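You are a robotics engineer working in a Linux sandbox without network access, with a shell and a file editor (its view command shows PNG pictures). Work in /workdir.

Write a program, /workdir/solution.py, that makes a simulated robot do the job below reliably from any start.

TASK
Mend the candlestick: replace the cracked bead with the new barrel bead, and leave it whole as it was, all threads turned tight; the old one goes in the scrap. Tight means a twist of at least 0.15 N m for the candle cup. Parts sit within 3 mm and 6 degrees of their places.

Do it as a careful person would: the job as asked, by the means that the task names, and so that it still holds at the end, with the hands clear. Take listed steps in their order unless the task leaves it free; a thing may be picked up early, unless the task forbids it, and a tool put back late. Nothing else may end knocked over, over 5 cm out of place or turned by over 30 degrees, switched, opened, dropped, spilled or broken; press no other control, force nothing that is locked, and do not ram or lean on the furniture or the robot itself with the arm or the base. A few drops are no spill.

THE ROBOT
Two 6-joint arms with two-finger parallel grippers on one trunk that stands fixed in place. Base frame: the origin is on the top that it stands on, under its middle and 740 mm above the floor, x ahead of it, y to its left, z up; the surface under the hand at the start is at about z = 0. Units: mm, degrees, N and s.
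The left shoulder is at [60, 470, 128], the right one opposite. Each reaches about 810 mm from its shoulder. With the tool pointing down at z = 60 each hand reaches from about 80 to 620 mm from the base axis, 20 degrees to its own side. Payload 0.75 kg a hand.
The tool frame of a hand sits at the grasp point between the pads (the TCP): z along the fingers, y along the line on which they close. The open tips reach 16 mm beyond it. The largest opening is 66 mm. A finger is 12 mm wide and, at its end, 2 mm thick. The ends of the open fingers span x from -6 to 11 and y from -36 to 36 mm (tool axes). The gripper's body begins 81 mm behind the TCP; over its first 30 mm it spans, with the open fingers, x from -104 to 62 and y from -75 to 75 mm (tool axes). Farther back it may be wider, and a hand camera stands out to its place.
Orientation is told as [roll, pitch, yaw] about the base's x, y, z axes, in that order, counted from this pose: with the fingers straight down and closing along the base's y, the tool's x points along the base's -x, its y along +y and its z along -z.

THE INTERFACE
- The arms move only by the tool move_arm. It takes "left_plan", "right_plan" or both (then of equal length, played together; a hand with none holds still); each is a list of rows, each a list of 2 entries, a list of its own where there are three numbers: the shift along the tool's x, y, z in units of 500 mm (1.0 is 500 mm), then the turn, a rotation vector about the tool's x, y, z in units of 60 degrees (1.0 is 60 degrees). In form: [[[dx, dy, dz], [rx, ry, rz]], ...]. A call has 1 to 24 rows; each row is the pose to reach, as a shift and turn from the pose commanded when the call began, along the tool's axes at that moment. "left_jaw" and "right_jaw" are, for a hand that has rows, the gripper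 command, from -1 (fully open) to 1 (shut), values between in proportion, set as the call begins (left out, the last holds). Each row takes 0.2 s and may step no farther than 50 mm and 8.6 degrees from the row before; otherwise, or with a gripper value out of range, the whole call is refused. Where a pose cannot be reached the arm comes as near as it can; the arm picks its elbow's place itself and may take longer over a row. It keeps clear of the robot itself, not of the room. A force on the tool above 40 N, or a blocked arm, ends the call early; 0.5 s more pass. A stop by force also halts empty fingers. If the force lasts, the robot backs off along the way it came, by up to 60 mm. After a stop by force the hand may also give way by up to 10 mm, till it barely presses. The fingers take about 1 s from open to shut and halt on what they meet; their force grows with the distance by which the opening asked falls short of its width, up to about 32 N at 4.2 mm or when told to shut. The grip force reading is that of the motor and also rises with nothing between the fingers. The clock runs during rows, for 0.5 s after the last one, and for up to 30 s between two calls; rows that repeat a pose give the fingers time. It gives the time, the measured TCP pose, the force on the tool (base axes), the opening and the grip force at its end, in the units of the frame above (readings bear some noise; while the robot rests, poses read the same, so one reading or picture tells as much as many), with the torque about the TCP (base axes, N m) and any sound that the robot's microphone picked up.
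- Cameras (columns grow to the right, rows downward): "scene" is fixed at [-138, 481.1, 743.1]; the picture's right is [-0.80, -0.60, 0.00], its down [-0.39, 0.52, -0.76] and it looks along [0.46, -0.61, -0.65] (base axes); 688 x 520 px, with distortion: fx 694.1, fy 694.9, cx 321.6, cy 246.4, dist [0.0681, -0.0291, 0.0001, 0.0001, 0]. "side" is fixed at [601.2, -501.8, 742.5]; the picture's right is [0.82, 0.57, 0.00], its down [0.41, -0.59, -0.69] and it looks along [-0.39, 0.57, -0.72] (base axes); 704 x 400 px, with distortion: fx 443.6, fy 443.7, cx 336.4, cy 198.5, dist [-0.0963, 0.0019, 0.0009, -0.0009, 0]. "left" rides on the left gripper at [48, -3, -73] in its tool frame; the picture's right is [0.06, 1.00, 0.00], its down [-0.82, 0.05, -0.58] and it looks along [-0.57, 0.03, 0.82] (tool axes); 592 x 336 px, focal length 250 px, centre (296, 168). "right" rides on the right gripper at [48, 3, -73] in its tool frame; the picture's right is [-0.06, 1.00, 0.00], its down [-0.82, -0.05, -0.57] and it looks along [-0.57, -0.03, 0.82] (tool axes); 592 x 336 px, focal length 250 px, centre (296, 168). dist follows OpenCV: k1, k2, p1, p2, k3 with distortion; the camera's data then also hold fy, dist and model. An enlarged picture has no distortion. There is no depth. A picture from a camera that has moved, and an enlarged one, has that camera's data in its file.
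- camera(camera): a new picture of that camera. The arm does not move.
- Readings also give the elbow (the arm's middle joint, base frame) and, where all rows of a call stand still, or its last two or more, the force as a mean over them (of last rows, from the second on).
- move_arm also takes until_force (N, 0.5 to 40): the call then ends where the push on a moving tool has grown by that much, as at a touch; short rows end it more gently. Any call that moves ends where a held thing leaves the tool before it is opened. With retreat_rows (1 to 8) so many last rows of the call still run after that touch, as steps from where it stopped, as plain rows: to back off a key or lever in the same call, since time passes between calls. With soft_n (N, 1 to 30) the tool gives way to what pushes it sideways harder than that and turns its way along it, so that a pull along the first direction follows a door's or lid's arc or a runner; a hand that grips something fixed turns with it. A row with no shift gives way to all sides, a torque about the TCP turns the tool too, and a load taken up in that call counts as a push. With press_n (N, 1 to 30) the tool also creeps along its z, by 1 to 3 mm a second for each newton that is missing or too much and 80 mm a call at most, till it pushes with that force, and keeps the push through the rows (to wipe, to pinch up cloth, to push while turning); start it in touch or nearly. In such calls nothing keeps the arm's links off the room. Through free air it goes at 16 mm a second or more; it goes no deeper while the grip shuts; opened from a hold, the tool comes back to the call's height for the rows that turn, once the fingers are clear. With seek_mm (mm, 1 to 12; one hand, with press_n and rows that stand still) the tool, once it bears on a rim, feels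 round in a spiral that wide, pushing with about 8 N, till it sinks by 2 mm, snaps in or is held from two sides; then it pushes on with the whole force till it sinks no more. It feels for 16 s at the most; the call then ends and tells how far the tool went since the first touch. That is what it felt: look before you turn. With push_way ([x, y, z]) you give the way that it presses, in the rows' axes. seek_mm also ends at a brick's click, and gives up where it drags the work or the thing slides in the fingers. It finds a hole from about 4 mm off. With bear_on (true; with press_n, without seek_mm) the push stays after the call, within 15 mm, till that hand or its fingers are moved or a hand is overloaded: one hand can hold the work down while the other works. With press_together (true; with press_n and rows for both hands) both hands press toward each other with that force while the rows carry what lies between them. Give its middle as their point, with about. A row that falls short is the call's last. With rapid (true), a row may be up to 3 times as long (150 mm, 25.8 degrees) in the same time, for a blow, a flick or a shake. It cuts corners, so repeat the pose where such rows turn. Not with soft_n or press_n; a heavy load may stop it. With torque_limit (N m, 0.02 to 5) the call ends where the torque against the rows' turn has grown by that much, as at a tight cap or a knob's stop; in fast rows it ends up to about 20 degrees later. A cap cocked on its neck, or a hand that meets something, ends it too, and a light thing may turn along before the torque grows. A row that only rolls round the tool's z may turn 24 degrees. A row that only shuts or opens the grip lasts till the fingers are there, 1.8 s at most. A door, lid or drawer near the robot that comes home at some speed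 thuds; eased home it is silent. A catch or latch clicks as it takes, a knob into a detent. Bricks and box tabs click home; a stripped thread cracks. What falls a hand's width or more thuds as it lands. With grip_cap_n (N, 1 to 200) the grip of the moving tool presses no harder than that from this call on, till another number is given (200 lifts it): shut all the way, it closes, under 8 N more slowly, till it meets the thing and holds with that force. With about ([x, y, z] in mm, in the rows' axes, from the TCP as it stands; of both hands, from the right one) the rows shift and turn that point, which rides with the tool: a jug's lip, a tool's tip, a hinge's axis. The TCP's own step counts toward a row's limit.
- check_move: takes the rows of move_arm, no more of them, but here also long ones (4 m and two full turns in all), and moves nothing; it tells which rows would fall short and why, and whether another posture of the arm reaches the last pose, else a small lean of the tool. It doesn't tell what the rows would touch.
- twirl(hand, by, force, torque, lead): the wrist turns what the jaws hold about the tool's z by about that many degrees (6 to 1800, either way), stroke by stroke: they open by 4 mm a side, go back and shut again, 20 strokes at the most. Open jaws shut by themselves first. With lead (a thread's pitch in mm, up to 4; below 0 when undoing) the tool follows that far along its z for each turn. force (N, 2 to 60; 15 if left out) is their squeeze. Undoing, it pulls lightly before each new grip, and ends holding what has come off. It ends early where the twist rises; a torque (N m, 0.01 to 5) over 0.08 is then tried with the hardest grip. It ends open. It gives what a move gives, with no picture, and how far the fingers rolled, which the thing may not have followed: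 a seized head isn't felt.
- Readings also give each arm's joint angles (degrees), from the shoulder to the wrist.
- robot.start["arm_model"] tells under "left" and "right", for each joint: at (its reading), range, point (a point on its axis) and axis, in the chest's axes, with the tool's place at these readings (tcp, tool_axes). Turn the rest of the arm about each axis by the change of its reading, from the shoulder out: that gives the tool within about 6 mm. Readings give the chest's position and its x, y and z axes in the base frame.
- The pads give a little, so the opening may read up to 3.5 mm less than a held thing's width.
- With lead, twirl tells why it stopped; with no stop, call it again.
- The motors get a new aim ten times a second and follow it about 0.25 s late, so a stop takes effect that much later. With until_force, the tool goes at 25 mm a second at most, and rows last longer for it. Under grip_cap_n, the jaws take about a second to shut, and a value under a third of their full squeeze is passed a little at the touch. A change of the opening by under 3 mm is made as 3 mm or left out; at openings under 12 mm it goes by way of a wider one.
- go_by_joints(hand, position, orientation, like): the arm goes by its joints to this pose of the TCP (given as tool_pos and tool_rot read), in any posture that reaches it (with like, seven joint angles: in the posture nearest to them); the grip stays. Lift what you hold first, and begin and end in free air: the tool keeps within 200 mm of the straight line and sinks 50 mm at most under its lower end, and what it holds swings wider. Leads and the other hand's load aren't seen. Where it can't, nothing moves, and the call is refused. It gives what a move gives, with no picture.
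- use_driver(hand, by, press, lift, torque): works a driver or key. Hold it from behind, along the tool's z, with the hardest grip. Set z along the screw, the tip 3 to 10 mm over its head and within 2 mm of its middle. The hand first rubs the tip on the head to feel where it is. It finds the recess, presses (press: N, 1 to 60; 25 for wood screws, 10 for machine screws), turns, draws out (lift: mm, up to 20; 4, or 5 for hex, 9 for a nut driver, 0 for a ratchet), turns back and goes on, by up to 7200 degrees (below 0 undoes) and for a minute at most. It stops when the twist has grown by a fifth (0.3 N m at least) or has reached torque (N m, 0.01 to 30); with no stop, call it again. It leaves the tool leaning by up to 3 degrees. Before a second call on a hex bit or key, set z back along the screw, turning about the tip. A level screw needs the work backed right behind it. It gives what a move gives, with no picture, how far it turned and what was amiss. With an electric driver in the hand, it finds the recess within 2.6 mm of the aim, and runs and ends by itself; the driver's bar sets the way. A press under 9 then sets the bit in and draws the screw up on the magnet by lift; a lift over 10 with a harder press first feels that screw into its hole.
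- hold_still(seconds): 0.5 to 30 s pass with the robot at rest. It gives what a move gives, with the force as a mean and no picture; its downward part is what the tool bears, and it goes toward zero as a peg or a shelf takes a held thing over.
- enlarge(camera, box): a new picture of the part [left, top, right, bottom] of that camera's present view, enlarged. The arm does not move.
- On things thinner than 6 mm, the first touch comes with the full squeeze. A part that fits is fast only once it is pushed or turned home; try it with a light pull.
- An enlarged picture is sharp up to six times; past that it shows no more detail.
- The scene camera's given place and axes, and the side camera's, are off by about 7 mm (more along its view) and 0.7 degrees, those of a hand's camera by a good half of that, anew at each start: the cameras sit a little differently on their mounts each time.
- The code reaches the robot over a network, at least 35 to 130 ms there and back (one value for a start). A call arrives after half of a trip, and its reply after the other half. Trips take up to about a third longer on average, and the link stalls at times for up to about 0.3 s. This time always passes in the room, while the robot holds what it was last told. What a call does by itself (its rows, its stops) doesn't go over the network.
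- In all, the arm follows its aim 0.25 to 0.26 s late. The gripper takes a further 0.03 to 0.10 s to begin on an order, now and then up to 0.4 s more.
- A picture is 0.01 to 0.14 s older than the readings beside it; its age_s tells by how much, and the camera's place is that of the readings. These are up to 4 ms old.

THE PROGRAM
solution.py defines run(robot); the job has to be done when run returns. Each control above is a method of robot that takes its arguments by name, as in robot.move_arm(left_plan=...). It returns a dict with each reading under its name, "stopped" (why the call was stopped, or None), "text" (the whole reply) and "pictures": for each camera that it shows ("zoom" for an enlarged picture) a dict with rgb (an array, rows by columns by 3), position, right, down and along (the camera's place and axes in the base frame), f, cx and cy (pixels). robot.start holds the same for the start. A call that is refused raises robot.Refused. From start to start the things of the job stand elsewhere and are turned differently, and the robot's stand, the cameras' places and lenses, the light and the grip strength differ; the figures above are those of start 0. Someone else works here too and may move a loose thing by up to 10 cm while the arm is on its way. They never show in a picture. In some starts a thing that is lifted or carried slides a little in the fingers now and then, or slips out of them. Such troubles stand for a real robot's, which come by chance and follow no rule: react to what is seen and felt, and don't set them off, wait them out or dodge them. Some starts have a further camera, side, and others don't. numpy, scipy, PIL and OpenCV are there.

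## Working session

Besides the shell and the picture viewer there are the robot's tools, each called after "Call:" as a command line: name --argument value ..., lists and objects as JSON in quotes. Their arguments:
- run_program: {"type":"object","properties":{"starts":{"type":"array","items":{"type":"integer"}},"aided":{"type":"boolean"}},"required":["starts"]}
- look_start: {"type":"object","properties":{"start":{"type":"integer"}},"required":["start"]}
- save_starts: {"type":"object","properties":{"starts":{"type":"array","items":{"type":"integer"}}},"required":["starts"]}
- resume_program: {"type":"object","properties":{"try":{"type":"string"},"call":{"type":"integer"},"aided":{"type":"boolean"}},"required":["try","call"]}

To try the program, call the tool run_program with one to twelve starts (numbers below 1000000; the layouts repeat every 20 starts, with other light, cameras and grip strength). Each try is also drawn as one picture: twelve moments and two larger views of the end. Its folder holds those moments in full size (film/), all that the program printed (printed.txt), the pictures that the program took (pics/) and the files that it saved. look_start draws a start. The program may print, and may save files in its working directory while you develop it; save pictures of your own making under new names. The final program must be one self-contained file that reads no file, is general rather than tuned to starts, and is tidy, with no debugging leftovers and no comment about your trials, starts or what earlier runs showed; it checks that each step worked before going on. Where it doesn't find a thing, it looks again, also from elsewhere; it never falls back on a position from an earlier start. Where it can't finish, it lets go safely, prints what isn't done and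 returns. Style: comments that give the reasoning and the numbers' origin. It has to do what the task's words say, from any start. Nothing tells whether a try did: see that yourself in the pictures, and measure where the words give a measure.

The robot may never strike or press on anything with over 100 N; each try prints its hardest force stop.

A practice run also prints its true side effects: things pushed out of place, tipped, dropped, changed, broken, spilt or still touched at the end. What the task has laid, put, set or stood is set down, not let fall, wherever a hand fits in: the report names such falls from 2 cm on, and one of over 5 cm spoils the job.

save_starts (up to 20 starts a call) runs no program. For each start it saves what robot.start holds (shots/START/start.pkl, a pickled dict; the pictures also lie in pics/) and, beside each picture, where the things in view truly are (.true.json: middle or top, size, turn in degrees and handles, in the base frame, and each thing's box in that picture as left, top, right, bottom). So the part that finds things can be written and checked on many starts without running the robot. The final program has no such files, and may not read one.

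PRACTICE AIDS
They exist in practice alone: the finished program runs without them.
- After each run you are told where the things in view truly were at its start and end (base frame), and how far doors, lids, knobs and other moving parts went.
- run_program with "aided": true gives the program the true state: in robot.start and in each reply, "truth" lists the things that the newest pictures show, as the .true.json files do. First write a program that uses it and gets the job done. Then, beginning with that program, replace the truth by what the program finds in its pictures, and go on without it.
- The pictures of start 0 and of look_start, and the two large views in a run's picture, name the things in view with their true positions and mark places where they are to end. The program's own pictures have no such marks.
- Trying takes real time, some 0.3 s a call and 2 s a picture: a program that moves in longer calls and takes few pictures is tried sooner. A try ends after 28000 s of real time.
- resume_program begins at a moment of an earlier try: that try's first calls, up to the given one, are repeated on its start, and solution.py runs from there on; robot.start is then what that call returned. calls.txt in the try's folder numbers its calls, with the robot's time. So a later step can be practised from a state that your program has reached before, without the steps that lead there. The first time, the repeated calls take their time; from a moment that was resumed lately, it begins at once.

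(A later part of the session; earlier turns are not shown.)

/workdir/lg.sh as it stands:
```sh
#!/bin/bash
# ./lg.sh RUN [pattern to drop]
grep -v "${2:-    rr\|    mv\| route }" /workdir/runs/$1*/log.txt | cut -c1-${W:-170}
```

Call:
run_program --starts '[105,106,107,108,109,114,117,118,119,120,122,124]'

```text
start 105: the program ran to its end; ended at 844 s after 566 calls; force stops 0; side effects: none; picture: runs/051_start105/film.png
truly, at the start (base frame, mm): green ball bead middle [355.0, -90.0, 46.0], turned -90.0 degrees; brass spacer middle [355.0, -90.0, 68.0], turned -90.0 degrees; barrel bead middle [278.0, 110.0, 15.0], turned -115.0 degrees; brass spacer middle [355.0, -90.0, 110.0], turned -90.0 degrees; orange ball bead middle [355.0, -90.0, 129.0], turned -90.0 degrees; purple cone bead middle [355.0, -90.0, 153.0], turned -90.0 degrees; drip pan middle [355.0, -90.0, 170.0], turned -90.0 degrees; candle cup middle [355.0, -90.0, 188.0], turned -90.0 degrees; cracked bead middle [355.0, -90.0, 89.0], turned -90.0 degrees; scrap top [415.0, 110.0, 4.0], turned -90.0 degrees; candlestick foot middle [355.0, -90.0, 88.0], turned -90.0 degrees; bead board middle [350.0, -305.0, 3.0], turned -90.0 degrees; scrap tray middle [415.0, 110.0, 11.0], turned -90.0 degrees; leaflet middle [601.0, -39.0, 133.0], turned -92.0 degrees
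truly, at the end (base frame, mm): green ball bead middle [355.0, -90.0, 46.0], turned -90.0 degrees; brass spacer middle [355.0, -90.0, 68.0], turned -90.0 degrees; barrel bead middle [356.0, -90.0, 89.0], turned -133.0 degrees; brass spacer middle [355.0, -89.0, 110.0], turned -86.0 degrees; orange ball bead middle [356.0, -90.0, 129.0], turned -91.0 degrees; purple cone bead middle [356.0, -90.0, 153.0], turned -96.0 degrees; drip pan middle [356.0, -90.0, 170.0], turned -91.0 degrees; candle cup middle [355.0, -90.0, 188.0], turned -55.0 degrees; cracked bead middle [413.0, 111.0, 19.0], turned -51.0 degrees; scrap top [415.0, 110.0, 4.0], turned -90.0 degrees; oval stone middle [243.0, 452.0, 14.0], turned -112.0 degrees; bead board middle [350.0, -305.0, 3.0], turned -90.0 degrees; square stone middle [303.0, 452.0, 13.0], turned -101.0 degrees; square stone middle [243.0, 510.0, 13.0], turned -73.0 degrees; stone board middle [273.0, 510.0, 3.0], turned -90.0 degrees; round stone middle [303.0, 510.0, 14.0], turned -90.0 degrees
Setback in "take off the spacer": the right arm was stopped: stopped in row 7 (right hand): the held thing left the tool; the commanded pose is now the measured one
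The candlestick is mended.
done 843.8 91

start 106: the program ran to its end; ended at 885 s after 594 calls; force stops 0; side effects: none; picture: runs/051_start106/film.png
truly, at the start (base frame, mm): green ball bead middle [355.0, -90.0, 46.0], turned -90.0 degrees; brass spacer middle [355.0, -90.0, 68.0], turned -90.0 degrees; barrel bead middle [446.0, -115.0, 15.0], turned -84.0 degrees; brass spacer middle [355.0, -90.0, 110.0], turned -90.0 degrees; orange ball bead middle [355.0, -90.0, 129.0], turned -90.0 degrees; purple cone bead middle [355.0, -90.0, 153.0], turned -90.0 degrees; drip pan middle [355.0, -90.0, 170.0], turned -90.0 degrees; candle cup middle [355.0, -90.0, 188.0], turned -90.0 degrees; cracked bead middle [355.0, -90.0, 89.0], turned -90.0 degrees; scrap top [325.0, 150.0, 4.0], turned 43.0 degrees; candlestick foot middle [355.0, -90.0, 88.0], turned -90.0 degrees; scrap tray middle [325.0, 150.0, 11.0], turned 43.0 degrees; bead board middle [350.0, -305.0, 3.0], turned -90.0 degrees; leaflet middle [601.0, -87.0, 133.0], turned -94.0 degrees
truly, at the end (base frame, mm): green ball bead middle [355.0, -90.0, 46.0], turned -91.0 degrees; brass spacer middle [355.0, -91.0, 68.0], turned -91.0 degrees; barrel bead middle [356.0, -90.0, 89.0], turned -96.0 degrees; brass spacer middle [356.0, -90.0, 110.0], turned -89.0 degrees; orange ball bead middle [356.0, -90.0, 129.0], turned -91.0 degrees; purple cone bead middle [356.0, -90.0, 153.0], turned -97.0 degrees; drip pan middle [355.0, -90.0, 170.0], turned -111.0 degrees; candle cup middle [355.0, -90.0, 188.0], turned 130.0 degrees; cracked bead middle [325.0, 146.0, 19.0], turned -106.0 degrees; scrap top [326.0, 147.0, 4.0], turned 43.0 degrees; oval stone middle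 [243.0, 452.0, 14.0], turned -112.0 degrees; bead board middle [350.0, -305.0, 3.0], turned -90.0 degrees; square stone middle [303.0, 452.0, 13.0], turned -101.0 degrees; scrap tray middle [326.0, 147.0, 11.0], turned 43.0 degrees; stone board middle [273.0, 510.0, 3.0], turned -90.0 degrees; round stone middle [303.0, 510.0, 14.0], turned -90.0 degrees
Setback in "put on the spacer": the right arm was stopped: stopped in row 4 (right hand): the held thing left the tool; the commanded pose is now the measured one
The candlestick is mended.
done 884.7 134

start 107: the program ran to its end; ended at 867 s after 546 calls; force stops 0; side effects: none; picture: runs/051_start107/film.png
truly, at the start (base frame, mm): green ball bead middle [355.0, -140.0, 46.0], turned -90.0 degrees; brass spacer middle [355.0, -140.0, 68.0], turned -90.0 degrees; barrel bead middle [204.0, 17.0, 15.0], turned -54.0 degrees; brass spacer middle [355.0, -140.0, 110.0], turned -90.0 degrees; orange ball bead middle [355.0, -140.0, 129.0], turned -90.0 degrees; purple cone bead middle [355.0, -140.0, 153.0], turned -90.0 degrees; drip pan middle [355.0, -140.0, 170.0], turned -90.0 degrees; candle cup middle [355.0, -140.0, 188.0], turned -90.0 degrees; cracked bead middle [355.0, -140.0, 89.0], turned -90.0 degrees; scrap top [415.0, 60.0, 4.0], turned -90.0 degrees; candlestick foot middle [355.0, -140.0, 88.0], turned -90.0 degrees; round stone middle [303.0, 460.0, 14.0], turned -90.0 degrees; square stone middle [243.0, 460.0, 13.0], turned -73.0 degrees; square stone middle [303.0, 402.0, 13.0], turned -101.0 degrees; stone board middle [273.0, 460.0, 3.0], turned -90.0 degrees; oval stone middle [243.0, 402.0, 14.0], turned -112.0 degrees
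truly, at the end (base frame, mm): green ball bead middle [355.0, -140.0, 46.0], turned -90.0 degrees; brass spacer middle [354.0, -139.0, 68.0], turned -90.0 degrees; barrel bead middle [356.0, -140.0, 89.0], turned -80.0 degrees; brass spacer middle [355.0, -139.0, 110.0], turned -92.0 degrees; orange ball bead middle [356.0, -140.0, 129.0], turned -29.0 degrees; purple cone bead middle [356.0, -140.0, 153.0], turned -92.0 degrees; drip pan middle [356.0, -140.0, 170.0], turned -92.0 degrees; candle cup middle [355.0, -140.0, 188.0], turned -118.0 degrees; cracked bead middle [412.0, 67.0, 19.0], turned -132.0 degrees; scrap top [415.0, 60.0, 4.0], turned -90.0 degrees; oval stone middle [243.0, 402.0, 14.0], turned -112.0 degrees; square stone middle [303.0, 402.0, 13.0], turned -101.0 degrees; square stone middle [243.0, 460.0, 13.0], turned -73.0 degrees; bead board middle [350.0, -355.0, 3.0], turned -90.0 degrees; stone board middle [273.0, 460.0, 3.0], turned -90.0 degrees; round stone middle [303.0, 460.0, 14.0], turned -90.0 degrees
The candlestick is mended.
done 867.4 103

start 108: the program ran to its end; ended at 703 s after 489 calls; force stops 0; side effects: none; picture: runs/051_start108/film.png
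truly, at the start (base frame, mm): green ball bead middle [355.0, -90.0, 46.0], turned -90.0 degrees; brass spacer middle [355.0, -90.0, 68.0], turned -90.0 degrees; barrel bead middle [413.0, 24.0, 15.0], turned -178.0 degrees; brass spacer middle [355.0, -90.0, 110.0], turned -90.0 degrees; orange ball bead middle [355.0, -90.0, 129.0], turned -90.0 degrees; purple cone bead middle [355.0, -90.0, 153.0], turned -90.0 degrees; drip pan middle [355.0, -90.0, 170.0], turned -90.0 degrees; candle cup middle [355.0, -90.0, 188.0], turned -90.0 degrees; cracked bead middle [355.0, -90.0, 89.0], turned -90.0 degrees; scrap top [244.0, 80.0, 4.0], turned 93.0 degrees; scrap tray middle [244.0, 80.0, 11.0], turned 93.0 degrees; candlestick foot middle [355.0, -90.0, 88.0], turned -90.0 degrees; bead board middle [350.0, -305.0, 3.0], turned -90.0 degrees; leaflet middle [590.0, -26.0, 133.0], turned -88.0 degrees
truly, at the end (base frame, mm): green ball bead middle [355.0, -90.0, 46.0], turned -90.0 degrees; brass spacer middle [355.0, -90.0, 68.0], turned -90.0 degrees; barrel bead middle [356.0, -90.0, 89.0], turned -141.0 degrees; brass spacer middle [355.0, -89.0, 110.0], turned -94.0 degrees; orange ball bead middle [356.0, -90.0, 129.0], turned -94.0 degrees; purple cone bead middle [356.0, -90.0, 153.0], turned -93.0 degrees; drip pan middle [356.0, -90.0, 170.0], turned -92.0 degrees; candle cup middle [355.0, -90.0, 188.0], turned -103.0 degrees; cracked bead middle [246.0, 80.0, 19.0], turned -134.0 degrees; scrap top [244.0, 80.0, 4.0], turned 93.0 degrees; oval stone middle [243.0, 452.0, 14.0], turned -112.0 degrees; bead board middle [350.0, -305.0, 3.0], turned -90.0 degrees; square stone middle [303.0, 452.0, 13.0], turned -101.0 degrees; square stone middle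 [243.0, 510.0, 13.0], turned -73.0 degrees; stone board middle [273.0, 510.0, 3.0], turned -90.0 degrees; round stone middle [303.0, 510.0, 14.0], turned -90.0 degrees
Setback in "put on the new bead": the right arm was stopped: stopped in row 6 (right hand): the held thing left the tool; the commanded pose is now the measured one
The candlestick is mended.
done 702.9 67

start 109: the program ran to its end; ended at 865 s after 568 calls; force stops 0; side effects: none; picture: runs/051_start109/film.png
truly, at the start (base frame, mm): green ball bead middle [305.0, -90.0, 46.0], turned -90.0 degrees; brass spacer middle [305.0, -90.0, 68.0], turned -90.0 degrees; barrel bead middle [202.0, 162.0, 15.0], turned 70.0 degrees; brass spacer middle [305.0, -90.0, 110.0], turned -90.0 degrees; orange ball bead middle [305.0, -90.0, 129.0], turned -90.0 degrees; purple cone bead middle [305.0, -90.0, 153.0], turned -90.0 degrees; drip pan middle [305.0, -90.0, 170.0], turned -90.0 degrees; candle cup middle [305.0, -90.0, 188.0], turned -90.0 degrees; cracked bead middle [305.0, -90.0, 89.0], turned -90.0 degrees; scrap top [365.0, 110.0, 4.0], turned -90.0 degrees; candlestick foot middle [305.0, -90.0, 88.0], turned -90.0 degrees; scrap tray middle [365.0, 110.0, 11.0], turned -90.0 degrees; bead board middle [300.0, -305.0, 3.0], turned -90.0 degrees; leaflet middle [552.0, -106.0, 133.0], turned -87.0 degrees
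truly, at the end (base frame, mm): green ball bead middle [305.0, -90.0, 46.0], turned -90.0 degrees; brass spacer middle [305.0, -90.0, 68.0], turned -90.0 degrees; barrel bead middle [305.0, -89.0, 89.0], turned 49.0 degrees; brass spacer middle [305.0, -89.0, 110.0], turned -90.0 degrees; orange ball bead middle [305.0, -89.0, 129.0], turned -91.0 degrees; purple cone bead middle [305.0, -89.0, 153.0], turned 25.0 degrees; drip pan middle [306.0, -90.0, 170.0], turned -91.0 degrees; candle cup middle [305.0, -90.0, 188.0], turned -131.0 degrees; cracked bead middle [366.0, 105.0, 19.0], turned -135.0 degrees; scrap top [365.0, 110.0, 4.0], turned -90.0 degrees; bead board middle [301.0, -304.0, 3.0], turned -90.0 degrees; oval stone middle [193.0, 452.0, 14.0], turned -112.0 degrees; square stone middle [253.0, 452.0, 13.0], turned -101.0 degrees; square stone middle [193.0, 510.0, 13.0], turned -73.0 degrees; round stone middle [253.0, 510.0, 14.0], turned -90.0 degrees; stone board middle [223.0, 510.0, 3.0], turned -90.0 degrees
The candlestick is mended.
done 864.9 106

start 114: the program ran to its end; ended at 986 s after 599 calls; force stops 0; side effects: none; picture: runs/051_start114/film.png
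truly, at the start (base frame, mm): green ball bead middle [355.0, 10.0, 46.0], turned -90.0 degrees; brass spacer middle [355.0, 10.0, 68.0], turned -90.0 degrees; barrel bead middle [221.0, 190.0, 15.0], turned 93.0 degrees; brass spacer middle [355.0, 10.0, 110.0], turned -90.0 degrees; orange ball bead middle [355.0, 10.0, 129.0], turned -90.0 degrees; purple cone bead middle [355.0, 10.0, 153.0], turned -90.0 degrees; drip pan middle [355.0, 10.0, 170.0], turned -90.0 degrees; candle cup middle [355.0, 10.0, 188.0], turned -90.0 degrees; cracked bead middle [355.0, 10.0, 89.0], turned -90.0 degrees; scrap top [386.0, 175.0, 4.0], turned 178.0 degrees; scrap tray middle [386.0, 175.0, 11.0], turned 178.0 degrees; candlestick foot middle [355.0, 10.0, 88.0], turned -90.0 degrees; leaflet middle [592.0, 15.0, 133.0], turned -90.0 degrees; bead board middle [350.0, -205.0, 3.0], turned -90.0 degrees
truly, at the end (base frame, mm): green ball bead middle [357.0, 9.0, 46.0], turned -91.0 degrees; brass spacer middle [357.0, 9.0, 68.0], turned -91.0 degrees; barrel bead middle [357.0, 10.0, 89.0], turned 73.0 degrees; brass spacer middle [356.0, 10.0, 110.0], turned -90.0 degrees; orange ball bead middle [357.0, 10.0, 129.0], turned -90.0 degrees; purple cone bead middle [357.0, 10.0, 153.0], turned -90.0 degrees; drip pan middle [356.0, 10.0, 170.0], turned -92.0 degrees; candle cup middle [357.0, 9.0, 188.0], turned -147.0 degrees; cracked bead middle [383.0, 176.0, 19.0], turned -86.0 degrees; scrap top [386.0, 175.0, 4.0], turned 178.0 degrees; bead board middle [350.0, -205.0, 3.0], turned -90.0 degrees; scrap tray middle [386.0, 175.0, 11.0], turned 178.0 degrees; oval stone middle [243.0, 552.0, 14.0], turned -112.0 degrees; square stone middle [303.0, 552.0,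 13.0], turned -101.0 degrees; square stone middle [243.0, 610.0, 13.0], turned -73.0 degrees; stone board middle [273.0, 610.0, 3.0], turned -90.0 degrees
Setback in "put the cracked bead in the scrap": the right arm was stopped: stopped in row 9 (right hand): the held thing left the tool; the commanded pose is now the measured one
The candlestick is mended.
done 985.8 63

start 117: the program ran to its end; ended at 780 s after 532 calls; force stops 0; side effects: none; picture: runs/051_start117/film.png
truly, at the start (base frame, mm): green ball bead middle [355.0, -140.0, 46.0], turned -90.0 degrees; brass spacer middle [355.0, -140.0, 68.0], turned -90.0 degrees; barrel bead middle [236.0, -115.0, 15.0], turned -19.0 degrees; brass spacer middle [355.0, -140.0, 110.0], turned -90.0 degrees; orange ball bead middle [355.0, -140.0, 129.0], turned -90.0 degrees; purple cone bead middle [355.0, -140.0, 153.0], turned -90.0 degrees; drip pan middle [355.0, -140.0, 170.0], turned -90.0 degrees; candle cup middle [355.0, -140.0, 188.0], turned -90.0 degrees; cracked bead middle [355.0, -140.0, 89.0], turned -90.0 degrees; scrap top [270.0, 26.0, 4.0], turned -89.0 degrees; bead board middle [350.0, -355.0, 3.0], turned -90.0 degrees; round stone middle [303.0, 460.0, 14.0], turned -90.0 degrees; square stone middle [303.0, 402.0, 13.0], turned -101.0 degrees; stone board middle [273.0, 460.0, 3.0], turned -90.0 degrees; oval stone middle [243.0, 402.0, 14.0], turned -112.0 degrees; jewel box lid middle [425.0, 460.0, 23.0], turned -90.0 degrees
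truly, at the end (base frame, mm): green ball bead middle [355.0, -140.0, 46.0], turned -90.0 degrees; brass spacer middle [355.0, -140.0, 68.0], turned -90.0 degrees; barrel bead middle [356.0, -139.0, 89.0], turned -35.0 degrees; brass spacer middle [356.0, -139.0, 110.0], turned -91.0 degrees; orange ball bead middle [356.0, -139.0, 129.0], turned -87.0 degrees; purple cone bead middle [356.0, -140.0, 153.0], turned -91.0 degrees; drip pan middle [356.0, -139.0, 170.0], turned -91.0 degrees; candle cup middle [355.0, -140.0, 188.0], turned -118.0 degrees; cracked bead middle [274.0, 23.0, 19.0], turned -131.0 degrees; scrap top [270.0, 26.0, 4.0], turned -88.0 degrees; oval stone middle [243.0, 402.0, 14.0], turned -112.0 degrees; square stone middle [303.0, 402.0, 13.0], turned -101.0 degrees; square stone middle [243.0, 460.0, 13.0], turned -73.0 degrees; bead board middle [351.0, -355.0, 3.0], turned -90.0 degrees; stone board middle [273.0, 460.0, 3.0], turned -90.0 degrees; round stone middle [303.0, 460.0, 14.0], turned -90.0 degrees
Setback in "put on the spacer": the spacer and the rod are not both seen
The candlestick is mended.
done 779.4 91

start 118: the program ran to its end; ended at 713 s after 505 calls; force stops 0; side effects: none; picture: runs/051_start118/film.png
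truly, at the start (base frame, mm): green ball bead middle [355.0, -90.0, 46.0], turned -90.0 degrees; brass spacer middle [355.0, -90.0, 68.0], turned -90.0 degrees; barrel bead middle [276.0, -23.0, 15.0], turned -18.0 degrees; brass spacer middle [355.0, -90.0, 110.0], turned -90.0 degrees; orange ball bead middle [355.0, -90.0, 129.0], turned -90.0 degrees; purple cone bead middle [355.0, -90.0, 153.0], turned -90.0 degrees; drip pan middle [355.0, -90.0, 170.0], turned -90.0 degrees; candle cup middle [355.0, -90.0, 188.0], turned -90.0 degrees; cracked bead middle [355.0, -90.0, 89.0], turned -90.0 degrees; scrap top [386.0, 89.0, 4.0], turned -158.0 degrees; scrap tray middle [386.0, 89.0, 11.0], turned -158.0 degrees; candlestick foot middle [355.0, -90.0, 88.0], turned -90.0 degrees; bead board middle [350.0, -305.0, 3.0], turned -90.0 degrees; leaflet middle [613.0, -41.0, 133.0], turned -90.0 degrees
truly, at the end (base frame, mm): green ball bead middle [356.0, -91.0, 46.0], turned -92.0 degrees; brass spacer middle [356.0, -91.0, 68.0], turned -92.0 degrees; barrel bead middle [356.0, -90.0, 89.0], turned -12.0 degrees; brass spacer middle [356.0, -90.0, 110.0], turned -92.0 degrees; orange ball bead middle [357.0, -90.0, 129.0], turned -92.0 degrees; purple cone bead middle [357.0, -90.0, 153.0], turned -95.0 degrees; drip pan middle [357.0, -90.0, 170.0], turned -93.0 degrees; candle cup middle [356.0, -91.0, 188.0], turned -144.0 degrees; cracked bead middle [386.0, 89.0, 19.0], turned -62.0 degrees; scrap top [386.0, 89.0, 4.0], turned -158.0 degrees; oval stone middle [243.0, 452.0, 14.0], turned -112.0 degrees; bead board middle [350.0, -305.0, 3.0], turned -90.0 degrees; square stone middle [303.0, 452.0, 13.0], turned -101.0 degrees; square stone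 middle [243.0, 510.0, 13.0], turned -73.0 degrees; stone board middle [273.0, 510.0, 3.0], turned -90.0 degrees; round stone middle [303.0, 510.0, 14.0], turned -90.0 degrees
Setback in "put on the candle cup": the right arm cannot reach that far
The candlestick is mended.
done 713.2 67

start 119: the program ran to its end; ended at 965 s after 621 calls; force stops 0; side effects: none; picture: runs/051_start119/film.png
truly, at the start (base frame, mm): green ball bead middle [305.0, -40.0, 46.0], turned -90.0 degrees; brass spacer middle [305.0, -40.0, 68.0], turned -90.0 degrees; barrel bead middle [287.0, 48.0, 15.0], turned -144.0 degrees; brass spacer middle [305.0, -40.0, 110.0], turned -90.0 degrees; orange ball bead middle [305.0, -40.0, 129.0], turned -90.0 degrees; purple cone bead middle [305.0, -40.0, 153.0], turned -90.0 degrees; drip pan middle [305.0, -40.0, 170.0], turned -90.0 degrees; candle cup middle [305.0, -40.0, 188.0], turned -90.0 degrees; cracked bead middle [305.0, -40.0, 89.0], turned -90.0 degrees; scrap top [240.0, 195.0, 4.0], turned -109.0 degrees; candlestick foot middle [305.0, -40.0, 88.0], turned -90.0 degrees; scrap tray middle [240.0, 195.0, 11.0], turned -109.0 degrees; bead board middle [300.0, -255.0, 3.0], turned -90.0 degrees; leaflet middle [554.0, -36.0, 133.0], turned -93.0 degrees
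truly, at the end (base frame, mm): green ball bead middle [307.0, -43.0, 46.0], turned -93.0 degrees; brass spacer middle [307.0, -43.0, 68.0], turned -93.0 degrees; barrel bead middle [307.0, -42.0, 89.0], turned -72.0 degrees; brass spacer middle [307.0, -42.0, 110.0], turned -92.0 degrees; orange ball bead middle [307.0, -42.0, 129.0], turned -110.0 degrees; purple cone bead middle [307.0, -42.0, 153.0], turned -93.0 degrees; drip pan middle [306.0, -42.0, 170.0], turned -94.0 degrees; candle cup middle [307.0, -43.0, 188.0], turned -114.0 degrees; cracked bead middle [240.0, 193.0, 19.0], turned -10.0 degrees; scrap top [240.0, 195.0, 4.0], turned -109.0 degrees; scrap tray middle [240.0, 195.0, 11.0], turned -109.0 degrees; bead board middle [300.0, -255.0, 3.0], turned -90.0 degrees; oval stone middle [193.0, 502.0, 14.0], turned -112.0 degrees; square stone middle [253.0, 502.0, 13.0], turned -101.0 degrees; square stone middle [193.0, 560.0, 13.0], turned -73.0 degrees; round stone middle [253.0, 560.0, 14.0], turned -90.0 degrees
The candlestick is mended.
done 964.6 133

start 120: the program ran to its end; ended at 940 s after 615 calls; force stops 0; side effects: none; picture: runs/051_start120/film.png
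truly, at the start (base frame, mm): green ball bead middle [305.0, -40.0, 46.0], turned -90.0 degrees; brass spacer middle [305.0, -40.0, 68.0], turned -90.0 degrees; barrel bead middle [264.0, 175.0, 15.0], turned -21.0 degrees; brass spacer middle [305.0, -40.0, 110.0], turned -90.0 degrees; orange ball bead middle [305.0, -40.0, 129.0], turned -90.0 degrees; purple cone bead middle [305.0, -40.0, 153.0], turned -90.0 degrees; drip pan middle [305.0, -40.0, 170.0], turned -90.0 degrees; candle cup middle [305.0, -40.0, 188.0], turned -90.0 degrees; cracked bead middle [305.0, -40.0, 89.0], turned -90.0 degrees; scrap top [365.0, 160.0, 4.0], turned -90.0 degrees; candlestick foot middle [305.0, -40.0, 88.0], turned -90.0 degrees; scrap tray middle [365.0, 160.0, 11.0], turned -90.0 degrees; bead board middle [300.0, -255.0, 3.0], turned -90.0 degrees; leaflet middle [547.0, -82.0, 133.0], turned -89.0 degrees; square stone middle [253.0, 502.0, 13.0], turned -101.0 degrees; oval stone middle [193.0, 502.0, 14.0], turned -112.0 degrees
truly, at the end (base frame, mm): green ball bead middle [307.0, -43.0, 46.0], turned -94.0 degrees; brass spacer middle [307.0, -43.0, 68.0], turned -94.0 degrees; barrel bead middle [308.0, -43.0, 89.0], turned -38.0 degrees; brass spacer middle [308.0, -43.0, 110.0], turned -94.0 degrees; orange ball bead middle [308.0, -43.0, 129.0], turned -135.0 degrees; purple cone bead middle [308.0, -43.0, 153.0], turned -95.0 degrees; drip pan middle [308.0, -43.0, 170.0], turned -95.0 degrees; candle cup middle [307.0, -43.0, 188.0], turned -70.0 degrees; cracked bead middle [367.0, 157.0, 19.0], turned 1.0 degrees; scrap top [365.0, 160.0, 4.0], turned -90.0 degrees; bead board middle [302.0, -251.0, 3.0], turned -90.0 degrees; oval stone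 middle [193.0, 502.0, 14.0], turned -112.0 degrees; square stone middle [253.0, 502.0, 13.0], turned -101.0 degrees; scrap tray middle [365.0, 160.0, 11.0], turned -90.0 degrees; square stone middle [193.0, 560.0, 13.0], turned -73.0 degrees; round stone middle [253.0, 560.0, 14.0], turned -90.0 degrees
The candlestick is mended.
done 939.6 133

start 122: the program ran to its end; ended at 695 s after 347 calls; force stops 0; side effects: none; picture: runs/051_start122/film.png
truly, at the start (base frame, mm): green ball bead middle [305.0, -140.0, 46.0], turned -90.0 degrees; brass spacer middle [305.0, -140.0, 68.0], turned -90.0 degrees; barrel bead middle [222.0, -124.0, 15.0], turned 13.0 degrees; brass spacer middle [305.0, -140.0, 110.0], turned -90.0 degrees; orange ball bead middle [305.0, -140.0, 129.0], turned -90.0 degrees; purple cone bead middle [305.0, -140.0, 153.0], turned -90.0 degrees; drip pan middle [305.0, -140.0, 170.0], turned -90.0 degrees; candle cup middle [305.0, -140.0, 188.0], turned -90.0 degrees; cracked bead middle [305.0, -140.0, 89.0], turned -90.0 degrees; scrap top [317.0, 56.0, 4.0], turned 71.0 degrees; round stone middle [253.0, 460.0, 14.0], turned -90.0 degrees; square stone middle [253.0, 402.0, 13.0], turned -101.0 degrees; jewel box lid middle [375.0, 460.0, 23.0], turned -90.0 degrees; square stone middle [193.0, 460.0, 13.0], turned -73.0 degrees; stone board middle [223.0, 460.0, 3.0], turned -90.0 degrees; bead board middle [300.0, -355.0, 3.0], turned -90.0 degrees
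truly, at the end (base frame, mm): green ball bead middle [305.0, -140.0, 46.0], turned -90.0 degrees; brass spacer middle [305.0, -140.0, 68.0], turned -90.0 degrees; barrel bead middle [222.0, -124.0, 15.0], turned 13.0 degrees; brass spacer middle [158.0, -141.0, 6.0], turned -70.0 degrees; orange ball bead middle [168.0, -68.0, 14.0], turned -48.0 degrees; purple cone bead middle [305.0, -285.0, 16.0], turned -107.0 degrees; drip pan middle [377.0, -369.0, 13.0], turned -126.0 degrees; candle cup middle [379.0, -288.0, 21.0], turned -91.0 degrees; cracked bead middle [317.0, 53.0, 19.0], turned -149.0 degrees; scrap top [317.0, 56.0, 4.0], turned 71.0 degrees; oval stone middle [193.0, 402.0, 14.0], turned -112.0 degrees; square stone middle [253.0, 402.0, 13.0], turned -101.0 degrees; bead board middle [300.0, -355.0, 3.0], turned -90.0 degrees; square stone middle [193.0, 460.0, 13.0], turned -73.0 degrees; round stone middle [253.0, 460.0, 14.0], turned -90.0 degrees; stone board middle [223.0, 460.0, 3.0], turned -90.0 degrees
Giving up: the candle cup was not found.
Not done: the new bead is not on the stick; the stick is not whole; the candle cup is not tight; the work is not checked.
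done 694.7 192

start 124: the program ran to its end; ended at 884 s after 560 calls; force stops 0; side effects: none; picture: runs/051_start124/film.png
truly, at the start (base frame, mm): green ball bead middle [305.0, -140.0, 46.0], turned -90.0 degrees; brass spacer middle [305.0, -140.0, 68.0], turned -90.0 degrees; barrel bead middle [178.0, -3.0, 15.0], turned 33.0 degrees; brass spacer middle [305.0, -140.0, 110.0], turned -90.0 degrees; orange ball bead middle [305.0, -140.0, 129.0], turned -90.0 degrees; purple cone bead middle [305.0, -140.0, 153.0], turned -90.0 degrees; drip pan middle [305.0, -140.0, 170.0], turned -90.0 degrees; candle cup middle [305.0, -140.0, 188.0], turned -90.0 degrees; cracked bead middle [305.0, -140.0, 89.0], turned -90.0 degrees; scrap top [193.0, 103.0, 4.0], turned 1.0 degrees; round stone middle [253.0, 460.0, 14.0], turned -90.0 degrees; square stone middle [253.0, 402.0, 13.0], turned -101.0 degrees; jewel box lid middle [375.0, 460.0, 23.0], turned -90.0 degrees; square stone middle [193.0, 460.0, 13.0], turned -73.0 degrees; stone board middle [223.0, 460.0, 3.0], turned -90.0 degrees; bead board middle [300.0, -355.0, 3.0], turned -90.0 degrees
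truly, at the end (base frame, mm): green ball bead middle [305.0, -140.0, 46.0], turned -90.0 degrees; brass spacer middle [305.0, -140.0, 68.0], turned -90.0 degrees; barrel bead middle [305.0, -139.0, 89.0], turned 10.0 degrees; brass spacer middle [306.0, -139.0, 110.0], turned -91.0 degrees; orange ball bead middle [306.0, -139.0, 129.0], turned -91.0 degrees; purple cone bead middle [306.0, -139.0, 153.0], turned -91.0 degrees; drip pan middle [306.0, -139.0, 170.0], turned -92.0 degrees; candle cup middle [305.0, -140.0, 188.0], turned 70.0 degrees; cracked bead middle [192.0, 102.0, 19.0], turned -66.0 degrees; scrap top [193.0, 103.0, 4.0], turned 1.0 degrees; oval stone middle [193.0, 402.0, 14.0], turned -112.0 degrees; square stone middle [253.0, 402.0, 13.0], turned -101.0 degrees; bead board middle [300.0, -355.0, 3.0], turned -90.0 degrees; square stone middle [193.0, 460.0, 13.0], turned -73.0 degrees; round stone middle [253.0, 460.0, 14.0], turned -90.0 degrees; stone board middle [223.0, 460.0, 3.0], turned -90.0 degrees
The candlestick is mended.
done 883.7 104
```

```bash
cd /workdir; for s in 105 106 107 108 109 114 117 118 119 120 122 124; do echo "--- $s"; grep -h ' rise \|INJECT\| stand \| lies \|SETBACK\| drop ' runs/051_start$s/log.txt | cut -c1-135; done
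```

```text
--- 105
[90 138] rise 4.32 4.00 [4.1 4.3 4.5 4.6]
[116 172] rise 4.22 4.00 [4.0 4.2 4.5 4.5]
[184 288] SETBACK the right arm was stopped: stopped in row 7 (right hand): the held thing left the tool; the commanded pose is now the
[202 303] lies spacer [211.8 -85.7   6.0] 0.00 0.00
[239 372] INJECT candle cup 215 -40
[249 394] drop candle cup 18.93 81.85
[271 415] lies drip pan [ 423.1 -312.4   13.0] 0.00 0.00
[282 431] lies orange bead [ 339.6 -311.0   23.9] 2.66 38.94
[294 446] lies candle cup [ 393.5 -249.0   22.1] 90.18 -177.88
[306 468] lies purple bead [ 316.5 -237.0   16.0] 0.00 0.00
[306 468] stand candle cup right -28 0
[514 791] rise 0.70 0.45 [0.3 0.7 0.9 1.0]
[554 832] rise 0.31 0.00 [-0.1  0.3  0.4  0.5]
--- 106
[90 136] rise 3.91 4.00 [4.2 3.9 2.0 3.0]
[116 170] rise 3.83 4.00 [4.2 3.8 2.1 3.0]
[202 309] INJECT candle cup 52 -40
[213 336] drop candle cup 16.36 81.90
[233 350] lies drip pan [ 425.2 -313.7   13.0] 0.00 0.00
[244 366] lies orange bead [ 343.2 -311.0   19.5] 0.00 0.00
[256 383] lies candle cup [ 398.1 -241.2   21.2] 89.60 174.53
[268 409] lies purple bead [ 317.9 -239.0   16.0] 0.00 0.00
[268 409] stand candle cup right -28 52
[275 437] SETBACK the jaws did not close on the candle cup
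[294 456] lies drip pan [ 427.3 -312.1   13.0] 0.00 0.00
[306 476] lies candle cup [ 390.0 -245.2   21.2] 89.79 -143.58
[342 551] SETBACK the right arm was stopped: stopped in row 4 (right hand): the held thing left the tool; the commanded pose is now the
[359 563] lies spacer [238.2 -93.0   6.0] 0.00 0.00
[446 689] stand candle cup right 28 0
[479 734] lies candle cup [ 394.7 -241.4   26.0] 0.00 0.00
[544 836] rise 0.34 0.45 [ 0.3  0.7 -2.1 -0.7]
[582 873] rise -0.19 0.00 [-0.2  0.5 -2.5 -1.3]
--- 107
[89 138] rise 3.98 4.00 [3.9 4.0 4.6]
[115 174] rise 4.03 4.00 [4.1 3.8 4.7]
[202 329] INJECT orange bead 52 -40
[214 358] drop orange bead 11.70 82.33
[235 377] lies drip pan [ 422.4 -369.7   13.0] 0.00 0.00
[247 401] lies orange bead [ 342.6 -353.5   25.3] 75.29 152.17
[259 421] lies purple bead [ 338.5 -285.5   16.0] 0.00 0.00
[259 421] stand orange bead right 28 52
[289 472] lies drip pan [ 422.0 -370.4   13.0] 0.00 0.00
[301 496] lies orange bead [ 345.5 -349.7   23.0] 71.56 139.98
[313 517] lies purple bead [ 338.9 -285.8   16.0] 0.00 0.00
[360 605] stand orange bead right 38 0
[496 816] rise 0.48 0.45 [0.2 0.5 1.4]
[534 855] rise 0.03 0.00 [-0.3  0.1  0.9]
--- 108
[90 135] rise 3.99 4.00 [4.0 3.3 4.3]
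[117 170] rise 4.02 4.00 [4.0 3.4 4.2]
[205 315] INJECT spacer 70 0
[213 330] INJECT FAILED the right arm cannot reach that far
[226 347] SETBACK the right arm was stopped: stopped in row 6 (right hand): the held thing left the tool; the commanded pose is now the
[243 361] lies new bead [406.2  24.8  15.0] 0.00 0.00
[271 412] lies spacer [204.3 -94.3   6.0] 0.00 0.00
[439 655] rise 0.45 0.45 [ 0.3  0.5 -2.6  1.6]
[477 692] rise 0.23 0.00 [0.1 0.4 1.0]
--- 109
[91 138] rise 4.01 4.00 [4.0 3.8 4.0]
[121 178] rise 4.15 4.00 [4.0 4.3 4.3]
[207 323] INJECT purple bead 20 30
[219 352] drop purple bead 12.34 82.38
[241 372] lies orange bead [ 231.3 -235.6   19.5] 0.00 0.00
[253 390] lies candle cup [ 375.9 -236.1   26.0] 0.00 0.00
[265 410] lies purple bead [ 302.7 -233.3   21.5] 89.10 74.99
[265 410] stand purple bead right 28 20
[296 467] lies orange bead [ 231.5 -235.1   19.5] 0.00 0.00
[308 485] lies candle cup [ 376.3 -235.7   26.0] 0.00 0.00
[320 508] lies purple bead [ 306.6 -234.7   21.0] 89.25 -175.78
[397 632] stand purple bead right 46 0
[516 814] rise 0.52 0.45 [0.4 0.6 0.6]
[556 854] rise 0.04 0.00 [-0.2  0.1  0.1]
--- 114
[141 253] rise 4.07 4.00 [4.1 2.9 4.3]
[187 333] rise 4.02 4.00 [4.0 2.5 4.3]
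[275 490] SETBACK the right arm was stopped: stopped in row 9 (right hand): the held thing left the tool; the commanded pose is now the
[536 915] rise 0.41 0.33 [ 0.5 -0.8  1.1]
[587 973] rise 0.01 0.00 [0.0 0.4]
--- 117
[90 138] rise 4.00 4.00 [4.0 4.7 3.8 4.2]
[118 177] rise 4.00 4.00 [3.9 4.4 3.8 4.0]
[206 329] INJECT orange bead 52 0
[215 346] INJECT FAILED the right arm cannot reach that far
[281 433] SETBACK the spacer and the rod are not both seen
[337 510] lies orange bead [ 345.5 -363.1   19.5] 0.00 0.00
[481 728] rise 0.45 0.45 [0.2 0.8 0.3 0.6]
[520 768] rise 0.00 0.00 [-0.3  0.3  0.3 -0.1]
--- 118
[90 134] rise 4.03 4.00 [4.2 3.8 4.0 4.2]
[117 169] rise 4.02 4.00 [4.3 3.9 4.0 4.2]
[205 315] INJECT candle cup 90 0
[213 332] INJECT FAILED the right arm cannot reach that far
[359 532] SETBACK the right arm cannot reach that far
[386 557] lies candle cup [ 383.9 -239.7   26.0] 0.00 0.00
[452 660] rise 0.67 0.45 [0.5 0.7 0.9 1.1]
[493 701] rise 0.22 0.00 [0.1 0.2 0.4 0.7]
--- 119
[92 143] rise 4.12 4.00 [4.3 4.1 4.2]
[120 182] rise 4.30 4.00 [4.2 4.4 4.5]
[221 362] INJECT orange bead 20 30
[233 385] drop orange bead 13.67 82.05
[257 411] lies drip pan [ 374.4 -262.3   13.0] 0.00 0.00
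[268 428] lies orange bead [ 295.6 -252.1   24.7] 74.02 -103.47
[280 444] lies candle cup [ 339.0 -187.7   26.0] 0.00 0.00
[292 470] lies purple bead [ 267.4 -186.6   16.0] 0.00 0.00
[302 491] lies spacer [ 329.8 -321.3   12.0] 0.00 0.00
[302 491] stand orange bead right 46 20
[333 545] lies drip pan [ 375.7 -260.6   13.0] 0.00 0.00
[344 562] lies orange bead [ 292.5 -250.7   24.4] 70.69 161.82
[356 579] lies candle cup [ 340.2 -186.7   26.0] 0.00 0.00
[368 603] lies purple bead [ 268.5 -185.6   16.0] 0.00 0.00
[378 621] lies spacer [ 330.9 -320.2   12.0] 0.00 0.00
[427 703] stand orange bead right 38 0
[568 909] rise 0.65 0.45 [0.5 0.8 0.9]
[609 952] rise 0.09 0.00 [-0.2  0.2  0.4]
--- 120
[90 138] rise 4.07 4.00 [4.1 3.8 4.4 4.9]
[120 178] rise 4.11 4.00 [4.1 3.8 4.4 4.7]
[222 355] INJECT candle cup 52 -40
[232 376] drop candle cup 16.89 82.18
[254 397] lies drip pan [ 374.3 -261.2   13.0] 0.00 0.00
[266 416] lies orange bead [ 292.3 -259.9   19.5] 0.00 0.00
[278 434] lies candle cup [ 348.8 -192.7   21.1] 90.02 -176.28
[290 460] lies purple bead [ 267.1 -188.7   16.0] 0.00 0.00
[290 460] stand candle cup right -18 52
[322 524] lies drip pan [ 375.1 -261.0   13.0] 0.00 0.00
[334 544] lies orange bead [ 293.3 -259.9   19.5] 0.00 0.00
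[345 560] lies candle cup [ 328.5 -319.1   21.4] 90.28 -41.19
[460 734] stand candle cup right 28 0
[498 785] lies candle cup [ 335.6 -189.4   26.0] 0.00 0.00
[563 888] rise 0.88 0.45 [0.3 1.0 0.9 0.9]
[603 928] rise 0.18 0.00 [-0.2  0.4  0.4]
--- 122
[89 138] rise 4.11 4.00 [4.1 4.1]
[116 175] rise 4.00 4.00 [4.1 3.7]
[205 329] INJECT candle cup -35 -40
[216 357] drop candle cup 14.80 81.96
[236 373] lies drip pan [ 375.0 -370.7   13.0] 0.00 0.00
--- 124
[90 140] rise 4.13 4.00 [3.8 4.4 4.1 4.6]
[119 181] rise 4.00 4.00 [3.9 3.7 4.2 4.2]
[206 331] INJECT candle cup 215 30
[217 358] drop candle cup 18.54 82.15
[238 376] lies drip pan [ 363.5 -372.6   13.0] 0.00 0.00
[249 390] lies candle cup [ 370.6 -281.3   20.0] 89.79 -118.41
[261 416] lies purple bead [ 304.7 -286.6   16.0] 0.00 0.00
[261 416] stand candle cup right 38 215
[296 487] lies drip pan [ 362.3 -373.2   13.0] 0.00 0.00
[307 502] lies candle cup [ 370.9 -282.5   19.6] 90.43 86.78
[319 527] lies purple bead [ 304.8 -287.1   16.0] 0.00 0.00
[434 712] stand candle cup right -28 0
[509 830] rise 0.92 0.45 [0.3 1.5 0.9 1.0]
[548 872] rise 0.45 0.00 [-0.2  0.7  0.6  0.4]
```

```bash
cd /workdir && ./lg.sh 051_start122 | tail -80 && ls runs/051_start122 runs/051_start122/dbg runs/051_start122/fits | head -150
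```

```text
[327 613]   fit [] ssrl BAD 46/98 s160 e cup [ 371.2 -362.1   -7.7] 40.0
[327 613]   fit [] ssrl BAD 66/110 s122 e cup [ 362.3 -354.0   12.3] 90.7
[335 637]   fit [131, 132, 133, 134] ssrl BAD 129/254 s187 e cup [166.9 -81.1 -15.1] 27.0
[335 637]   fit [] ssrl BAD 134/300 s7 e cup [163.1 -66.3  44.5] 170.6
[335 637]   fit [] ssrl BAD 87/303 s34 e cup [146.4 -60.0  -0.8] 68.7
[335 637]   fit [] ssrl BAD 90/302 s37 e cup [144.4 -76.6  10.2] 88.8
[335 637]   fit [] ssrl BAD 95/294 s220 e cup [163.9 -87.7  -7.6] 41.9
[335 637]   fit [] ssrl BAD 135/283 s58 e cup [170.1 -85.8 -11.2] 35.1
[335 637]   fit [] ssrl BAD 136/271 s56 e cup [178.9 -87.3 -10.4] 43.2
[335 637]   fit [] ssrl BAD 90/308 s19 e cup [188.7 -80.8  24.2] 116.1
[335 637]   fit [] ssrl BAD 55/309 s17 e cup [190.5 -56.5  16.9] 104.2
[335 637]   fit [] ssrl BAD 102/307 s29 e cup [189.0 -55.7  14.2] 100.7
[335 637]   fit [] ssrl BAD 80/255 s90 e cup [179.4 -48.8  -0.9] 70.5
[335 637]   fit [] ssrl BAD 54/283 s41 e cup [185.3 -49.2  12.7] 98.7
[335 637]   fit [] ssrl BAD 130/277 s28 e cup [161.9 -48.8  37.1] 138.4
[335 637]   fit [] ssrl BAD 103/280 s52 e cup [154.4 -50.4  32.4] 130.6
[335 637]   fit [] ssrl BAD 90/303 s38 e cup [144.3 -74.3   0.8] 65.2
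[335 637]   fit [] ssrl BAD 102/255 s62 e cup [167.0 -79.9 -18.3] 17.7
[335 637]   fit [] ssrl BAD 122/273 s57 e cup [174.1 -84.7 -11.0] 36.6
[335 637]   fit [] ssrl BAD 138/294 s40 e cup [175.9 -85.0  -9.2] 40.0
[335 637]   fit [] ssrl BAD 126/287 s48 e cup [172.6 -83.9 -11.4] 32.8
[335 637]   fit [] ssrl BAD 156/284 s74 e cup [174.2 -86.7 -11.2] 39.4
[335 637]   fit [] ssrl BAD 104/288 s57 e cup [173.5 -82.7 -11.4] 30.8
[335 637]   fit [] ssrl BAD 53/227 s75 e cup [177.7 -50.7 -11.2] 38.2
[335 637]   fit [] ssrl BAD 80/317 s30 e cup [166.8 -44.4  -1.0] 49.7
[335 637]   fit [] ssrl BAD 112/320 s39 e cup [167.5 -46.6  -0.7] 46.3
[335 637]   fit [] ssrl BAD 77/307 s45 e cup [164.2 -44.8  -0.7] 52.5
[335 637]   fit [] ssrl BAD 72/290 s23 e cup [144.2 -70.3  -0.7] 61.4
[343 670]   fit [135, 136, 137, 138] ssrl BAD 137/292 s155 e cup [169.4 -81.8  -9.9] 32.3
[343 670]   fit [] ssrl BAD 125/260 s58 e cup [160.6 -57.7  33.7] 154.6
[343 670]   fit [] ssrl BAD 83/297 s10 e cup [144.4 -68.4   7.4] 78.8
[343 670]   fit [] ssrl BAD 82/294 s28 e cup [144.5 -76.4   8.3] 84.4
[343 670]   fit [] ssrl BAD 100/354 s35 e cup [167.6 -91.7  21.8] 92.8
[343 670]   fit [] ssrl BAD 153/295 s73 e cup [172.3 -86.7 -11.4] 39.1
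[343 670]   fit [] ssrl BAD 152/306 s74 e cup [174.9 -86.1 -11.3] 39.9
[343 670]   fit [] ssrl BAD 82/309 s23 e cup [190.2 -78.5  23.2] 113.7
[343 670]   fit [] ssrl BAD 67/286 s100 e cup [191.2 -65.0  17.7] 97.8
[343 670]   fit [] ssrl BAD 63/235 s47 e cup [166.2 -49.9  27.0] 130.7
[343 670]   fit [] ssrl BAD 44/243 s48 e cup [173.4 -42.0   9.4] 100.5
[343 670]   fit [] ssrl BAD 81/308 s30 e cup [165.1 -50.9  -5.2] 45.9
[343 670]   fit [] ssrl BAD 136/280 s26 e cup [160.8 -49.1  37.0] 139.8
[343 670]   fit [] ssrl BAD 72/264 s22 e cup [146.7 -50.0  21.9] 111.5
[343 670]   fit [] ssrl BAD 78/300 s21 e cup [143.7 -65.6   6.7] 78.1
[343 670]   fit [] ssrl BAD 102/315 s30 e cup [145.3 -81.8   1.7] 71.0
[343 670]   fit [] ssrl BAD 104/296 s60 e cup [174.1 -84.9  -9.5] 41.0
[343 670]   fit [] ssrl BAD 143/299 s52 e cup [173.3 -83.4 -10.6] 33.2
[343 670]   fit [] ssrl BAD 156/305 s55 e cup [173.5 -85.4 -10.6] 39.4
[343 670]   fit [] ssrl BAD 137/287 s37 e cup [174.7 -82.5 -12.0] 32.0
[343 670]   fit [] ssrl BAD 111/272 s68 e cup [176.3 -75.7 -13.0] 27.9
[343 670]   fit [] ssrl BAD 66/241 s73 e cup [175.0 -64.6 -17.9] 19.2
[343 670]   fit [] ssrl BAD 103/314 s30 e cup [175.8 -48.0  -0.0] 58.6
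[343 670]   fit [] ssrl BAD 77/239 s94 e cup [164.8 -79.1 -19.4] 18.1
[343 670]   fit [] ssrl BAD 93/337 s78 e cup [165.4 -46.1  -0.6] 45.4
[343 670]   fit [] ssrl BAD 84/294 s26 e cup [144.1 -59.3   3.5] 73.2
[343 670] GIVING UP Traceback (most recent call last):
  File "solution.py", line 2176, in run
    job.work()
    ~~~~~~~~^^
  File "solution.py", line 2134, in work
    note('step', self, name)
    ~~~~^^^^^^^^^^^^^^^^^^^^
  File "solution.py", line 2219, in note
    if DEV.get('at',{}).get(a[1]): globals()[DEV['at'][a[1]].pop(0)](a[0])
                                   ~~~~~~~~~~~~~~~~~~~~~~~~~~~~~~~~~^^^^^^
  File "solution.py", line 2335, in inject
    try: lay(job,part,turn,50)
         ~~~^^^^^^^^^^^^^^^^^^
  File "solution.py", line 2299, in lay
    part.known=False; job.take_stock()
                      ~~~~~~~~~~~~~~^^
  File "solution.py", line 2054, in take_stock
    self.find_lost(part)
    ~~~~~~~~~~~~~~^^^^^^
  File "solution.py", line 2070, in find_lost
    self.find(part)
    ~~~~~~~~~^^^^^^
  File "solution.py", line 1418, in find
    raise Trouble('the %s was not found' % thing.name)
<run_path>.Trouble: the candle cup was not found

runs/051_start122:
calls.txt
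ck
dbg
film
film.png
fits
log.txt
pics
printed.txt
solution.py

runs/051_start122/dbg:
001.jpg
002.jpg
003.jpg
004.jpg
005.jpg
006.jpg
007.jpg
008.jpg
009.jpg
010.jpg
011.jpg
012.jpg
013.jpg
014.jpg
015.jpg
016.jpg
017.jpg
018.jpg
019.jpg
020.jpg
021.jpg
022.jpg
023.jpg
024.jpg
025.jpg
026.jpg
027.jpg
028.jpg
029.jpg
030.jpg
031.jpg
032.jpg
033.jpg
034.jpg
035.jpg
036.jpg
037.jpg
038.jpg
039.jpg
040.jpg
041.jpg
042.jpg
043.jpg
044.jpg
045.jpg
046.jpg
047.jpg
048.jpg
049.jpg
050.jpg
051.jpg
052.jpg
053.jpg
054.jpg
055.jpg
056.jpg
057.jpg
058.jpg
059.jpg
060.jpg
061.jpg
062.jpg
063.jpg
064.jpg
065.jpg
066.jpg
067.jpg
068.jpg
069.jpg
070.jpg
071.jpg
072.jpg
073.jpg
074.jpg
075.jpg
076.jpg
077.jpg
078.jpg
079.jpg
080.jpg
081.jpg
082.jpg
083.jpg
084.jpg
085.jpg
086.jpg
087.jpg
088.jpg
089.jpg
090.jpg
091.jpg
092.jpg
093.jpg
094.jpg
095.jpg
096.jpg
097.jpg
098.jpg
099.jpg
100.jpg
101.jpg
102.jpg
103.jpg
104.jpg
105.jpg
106.jpg
107.jpg
108.jpg
109.jpg
110.jpg
111.jpg
112.jpg
113.jpg
114.jpg
115.jpg
116.jpg
117.jpg
118.jpg
119.jpg
120.jpg
121.jpg
122.jpg
123.jpg
124.jpg
125.jpg
126.jpg
127.jpg
128.jpg
129.jpg
130.jpg
131.jpg
132.jpg
133.jpg
134.jpg
135.jpg
136.jpg
137.jpg
```

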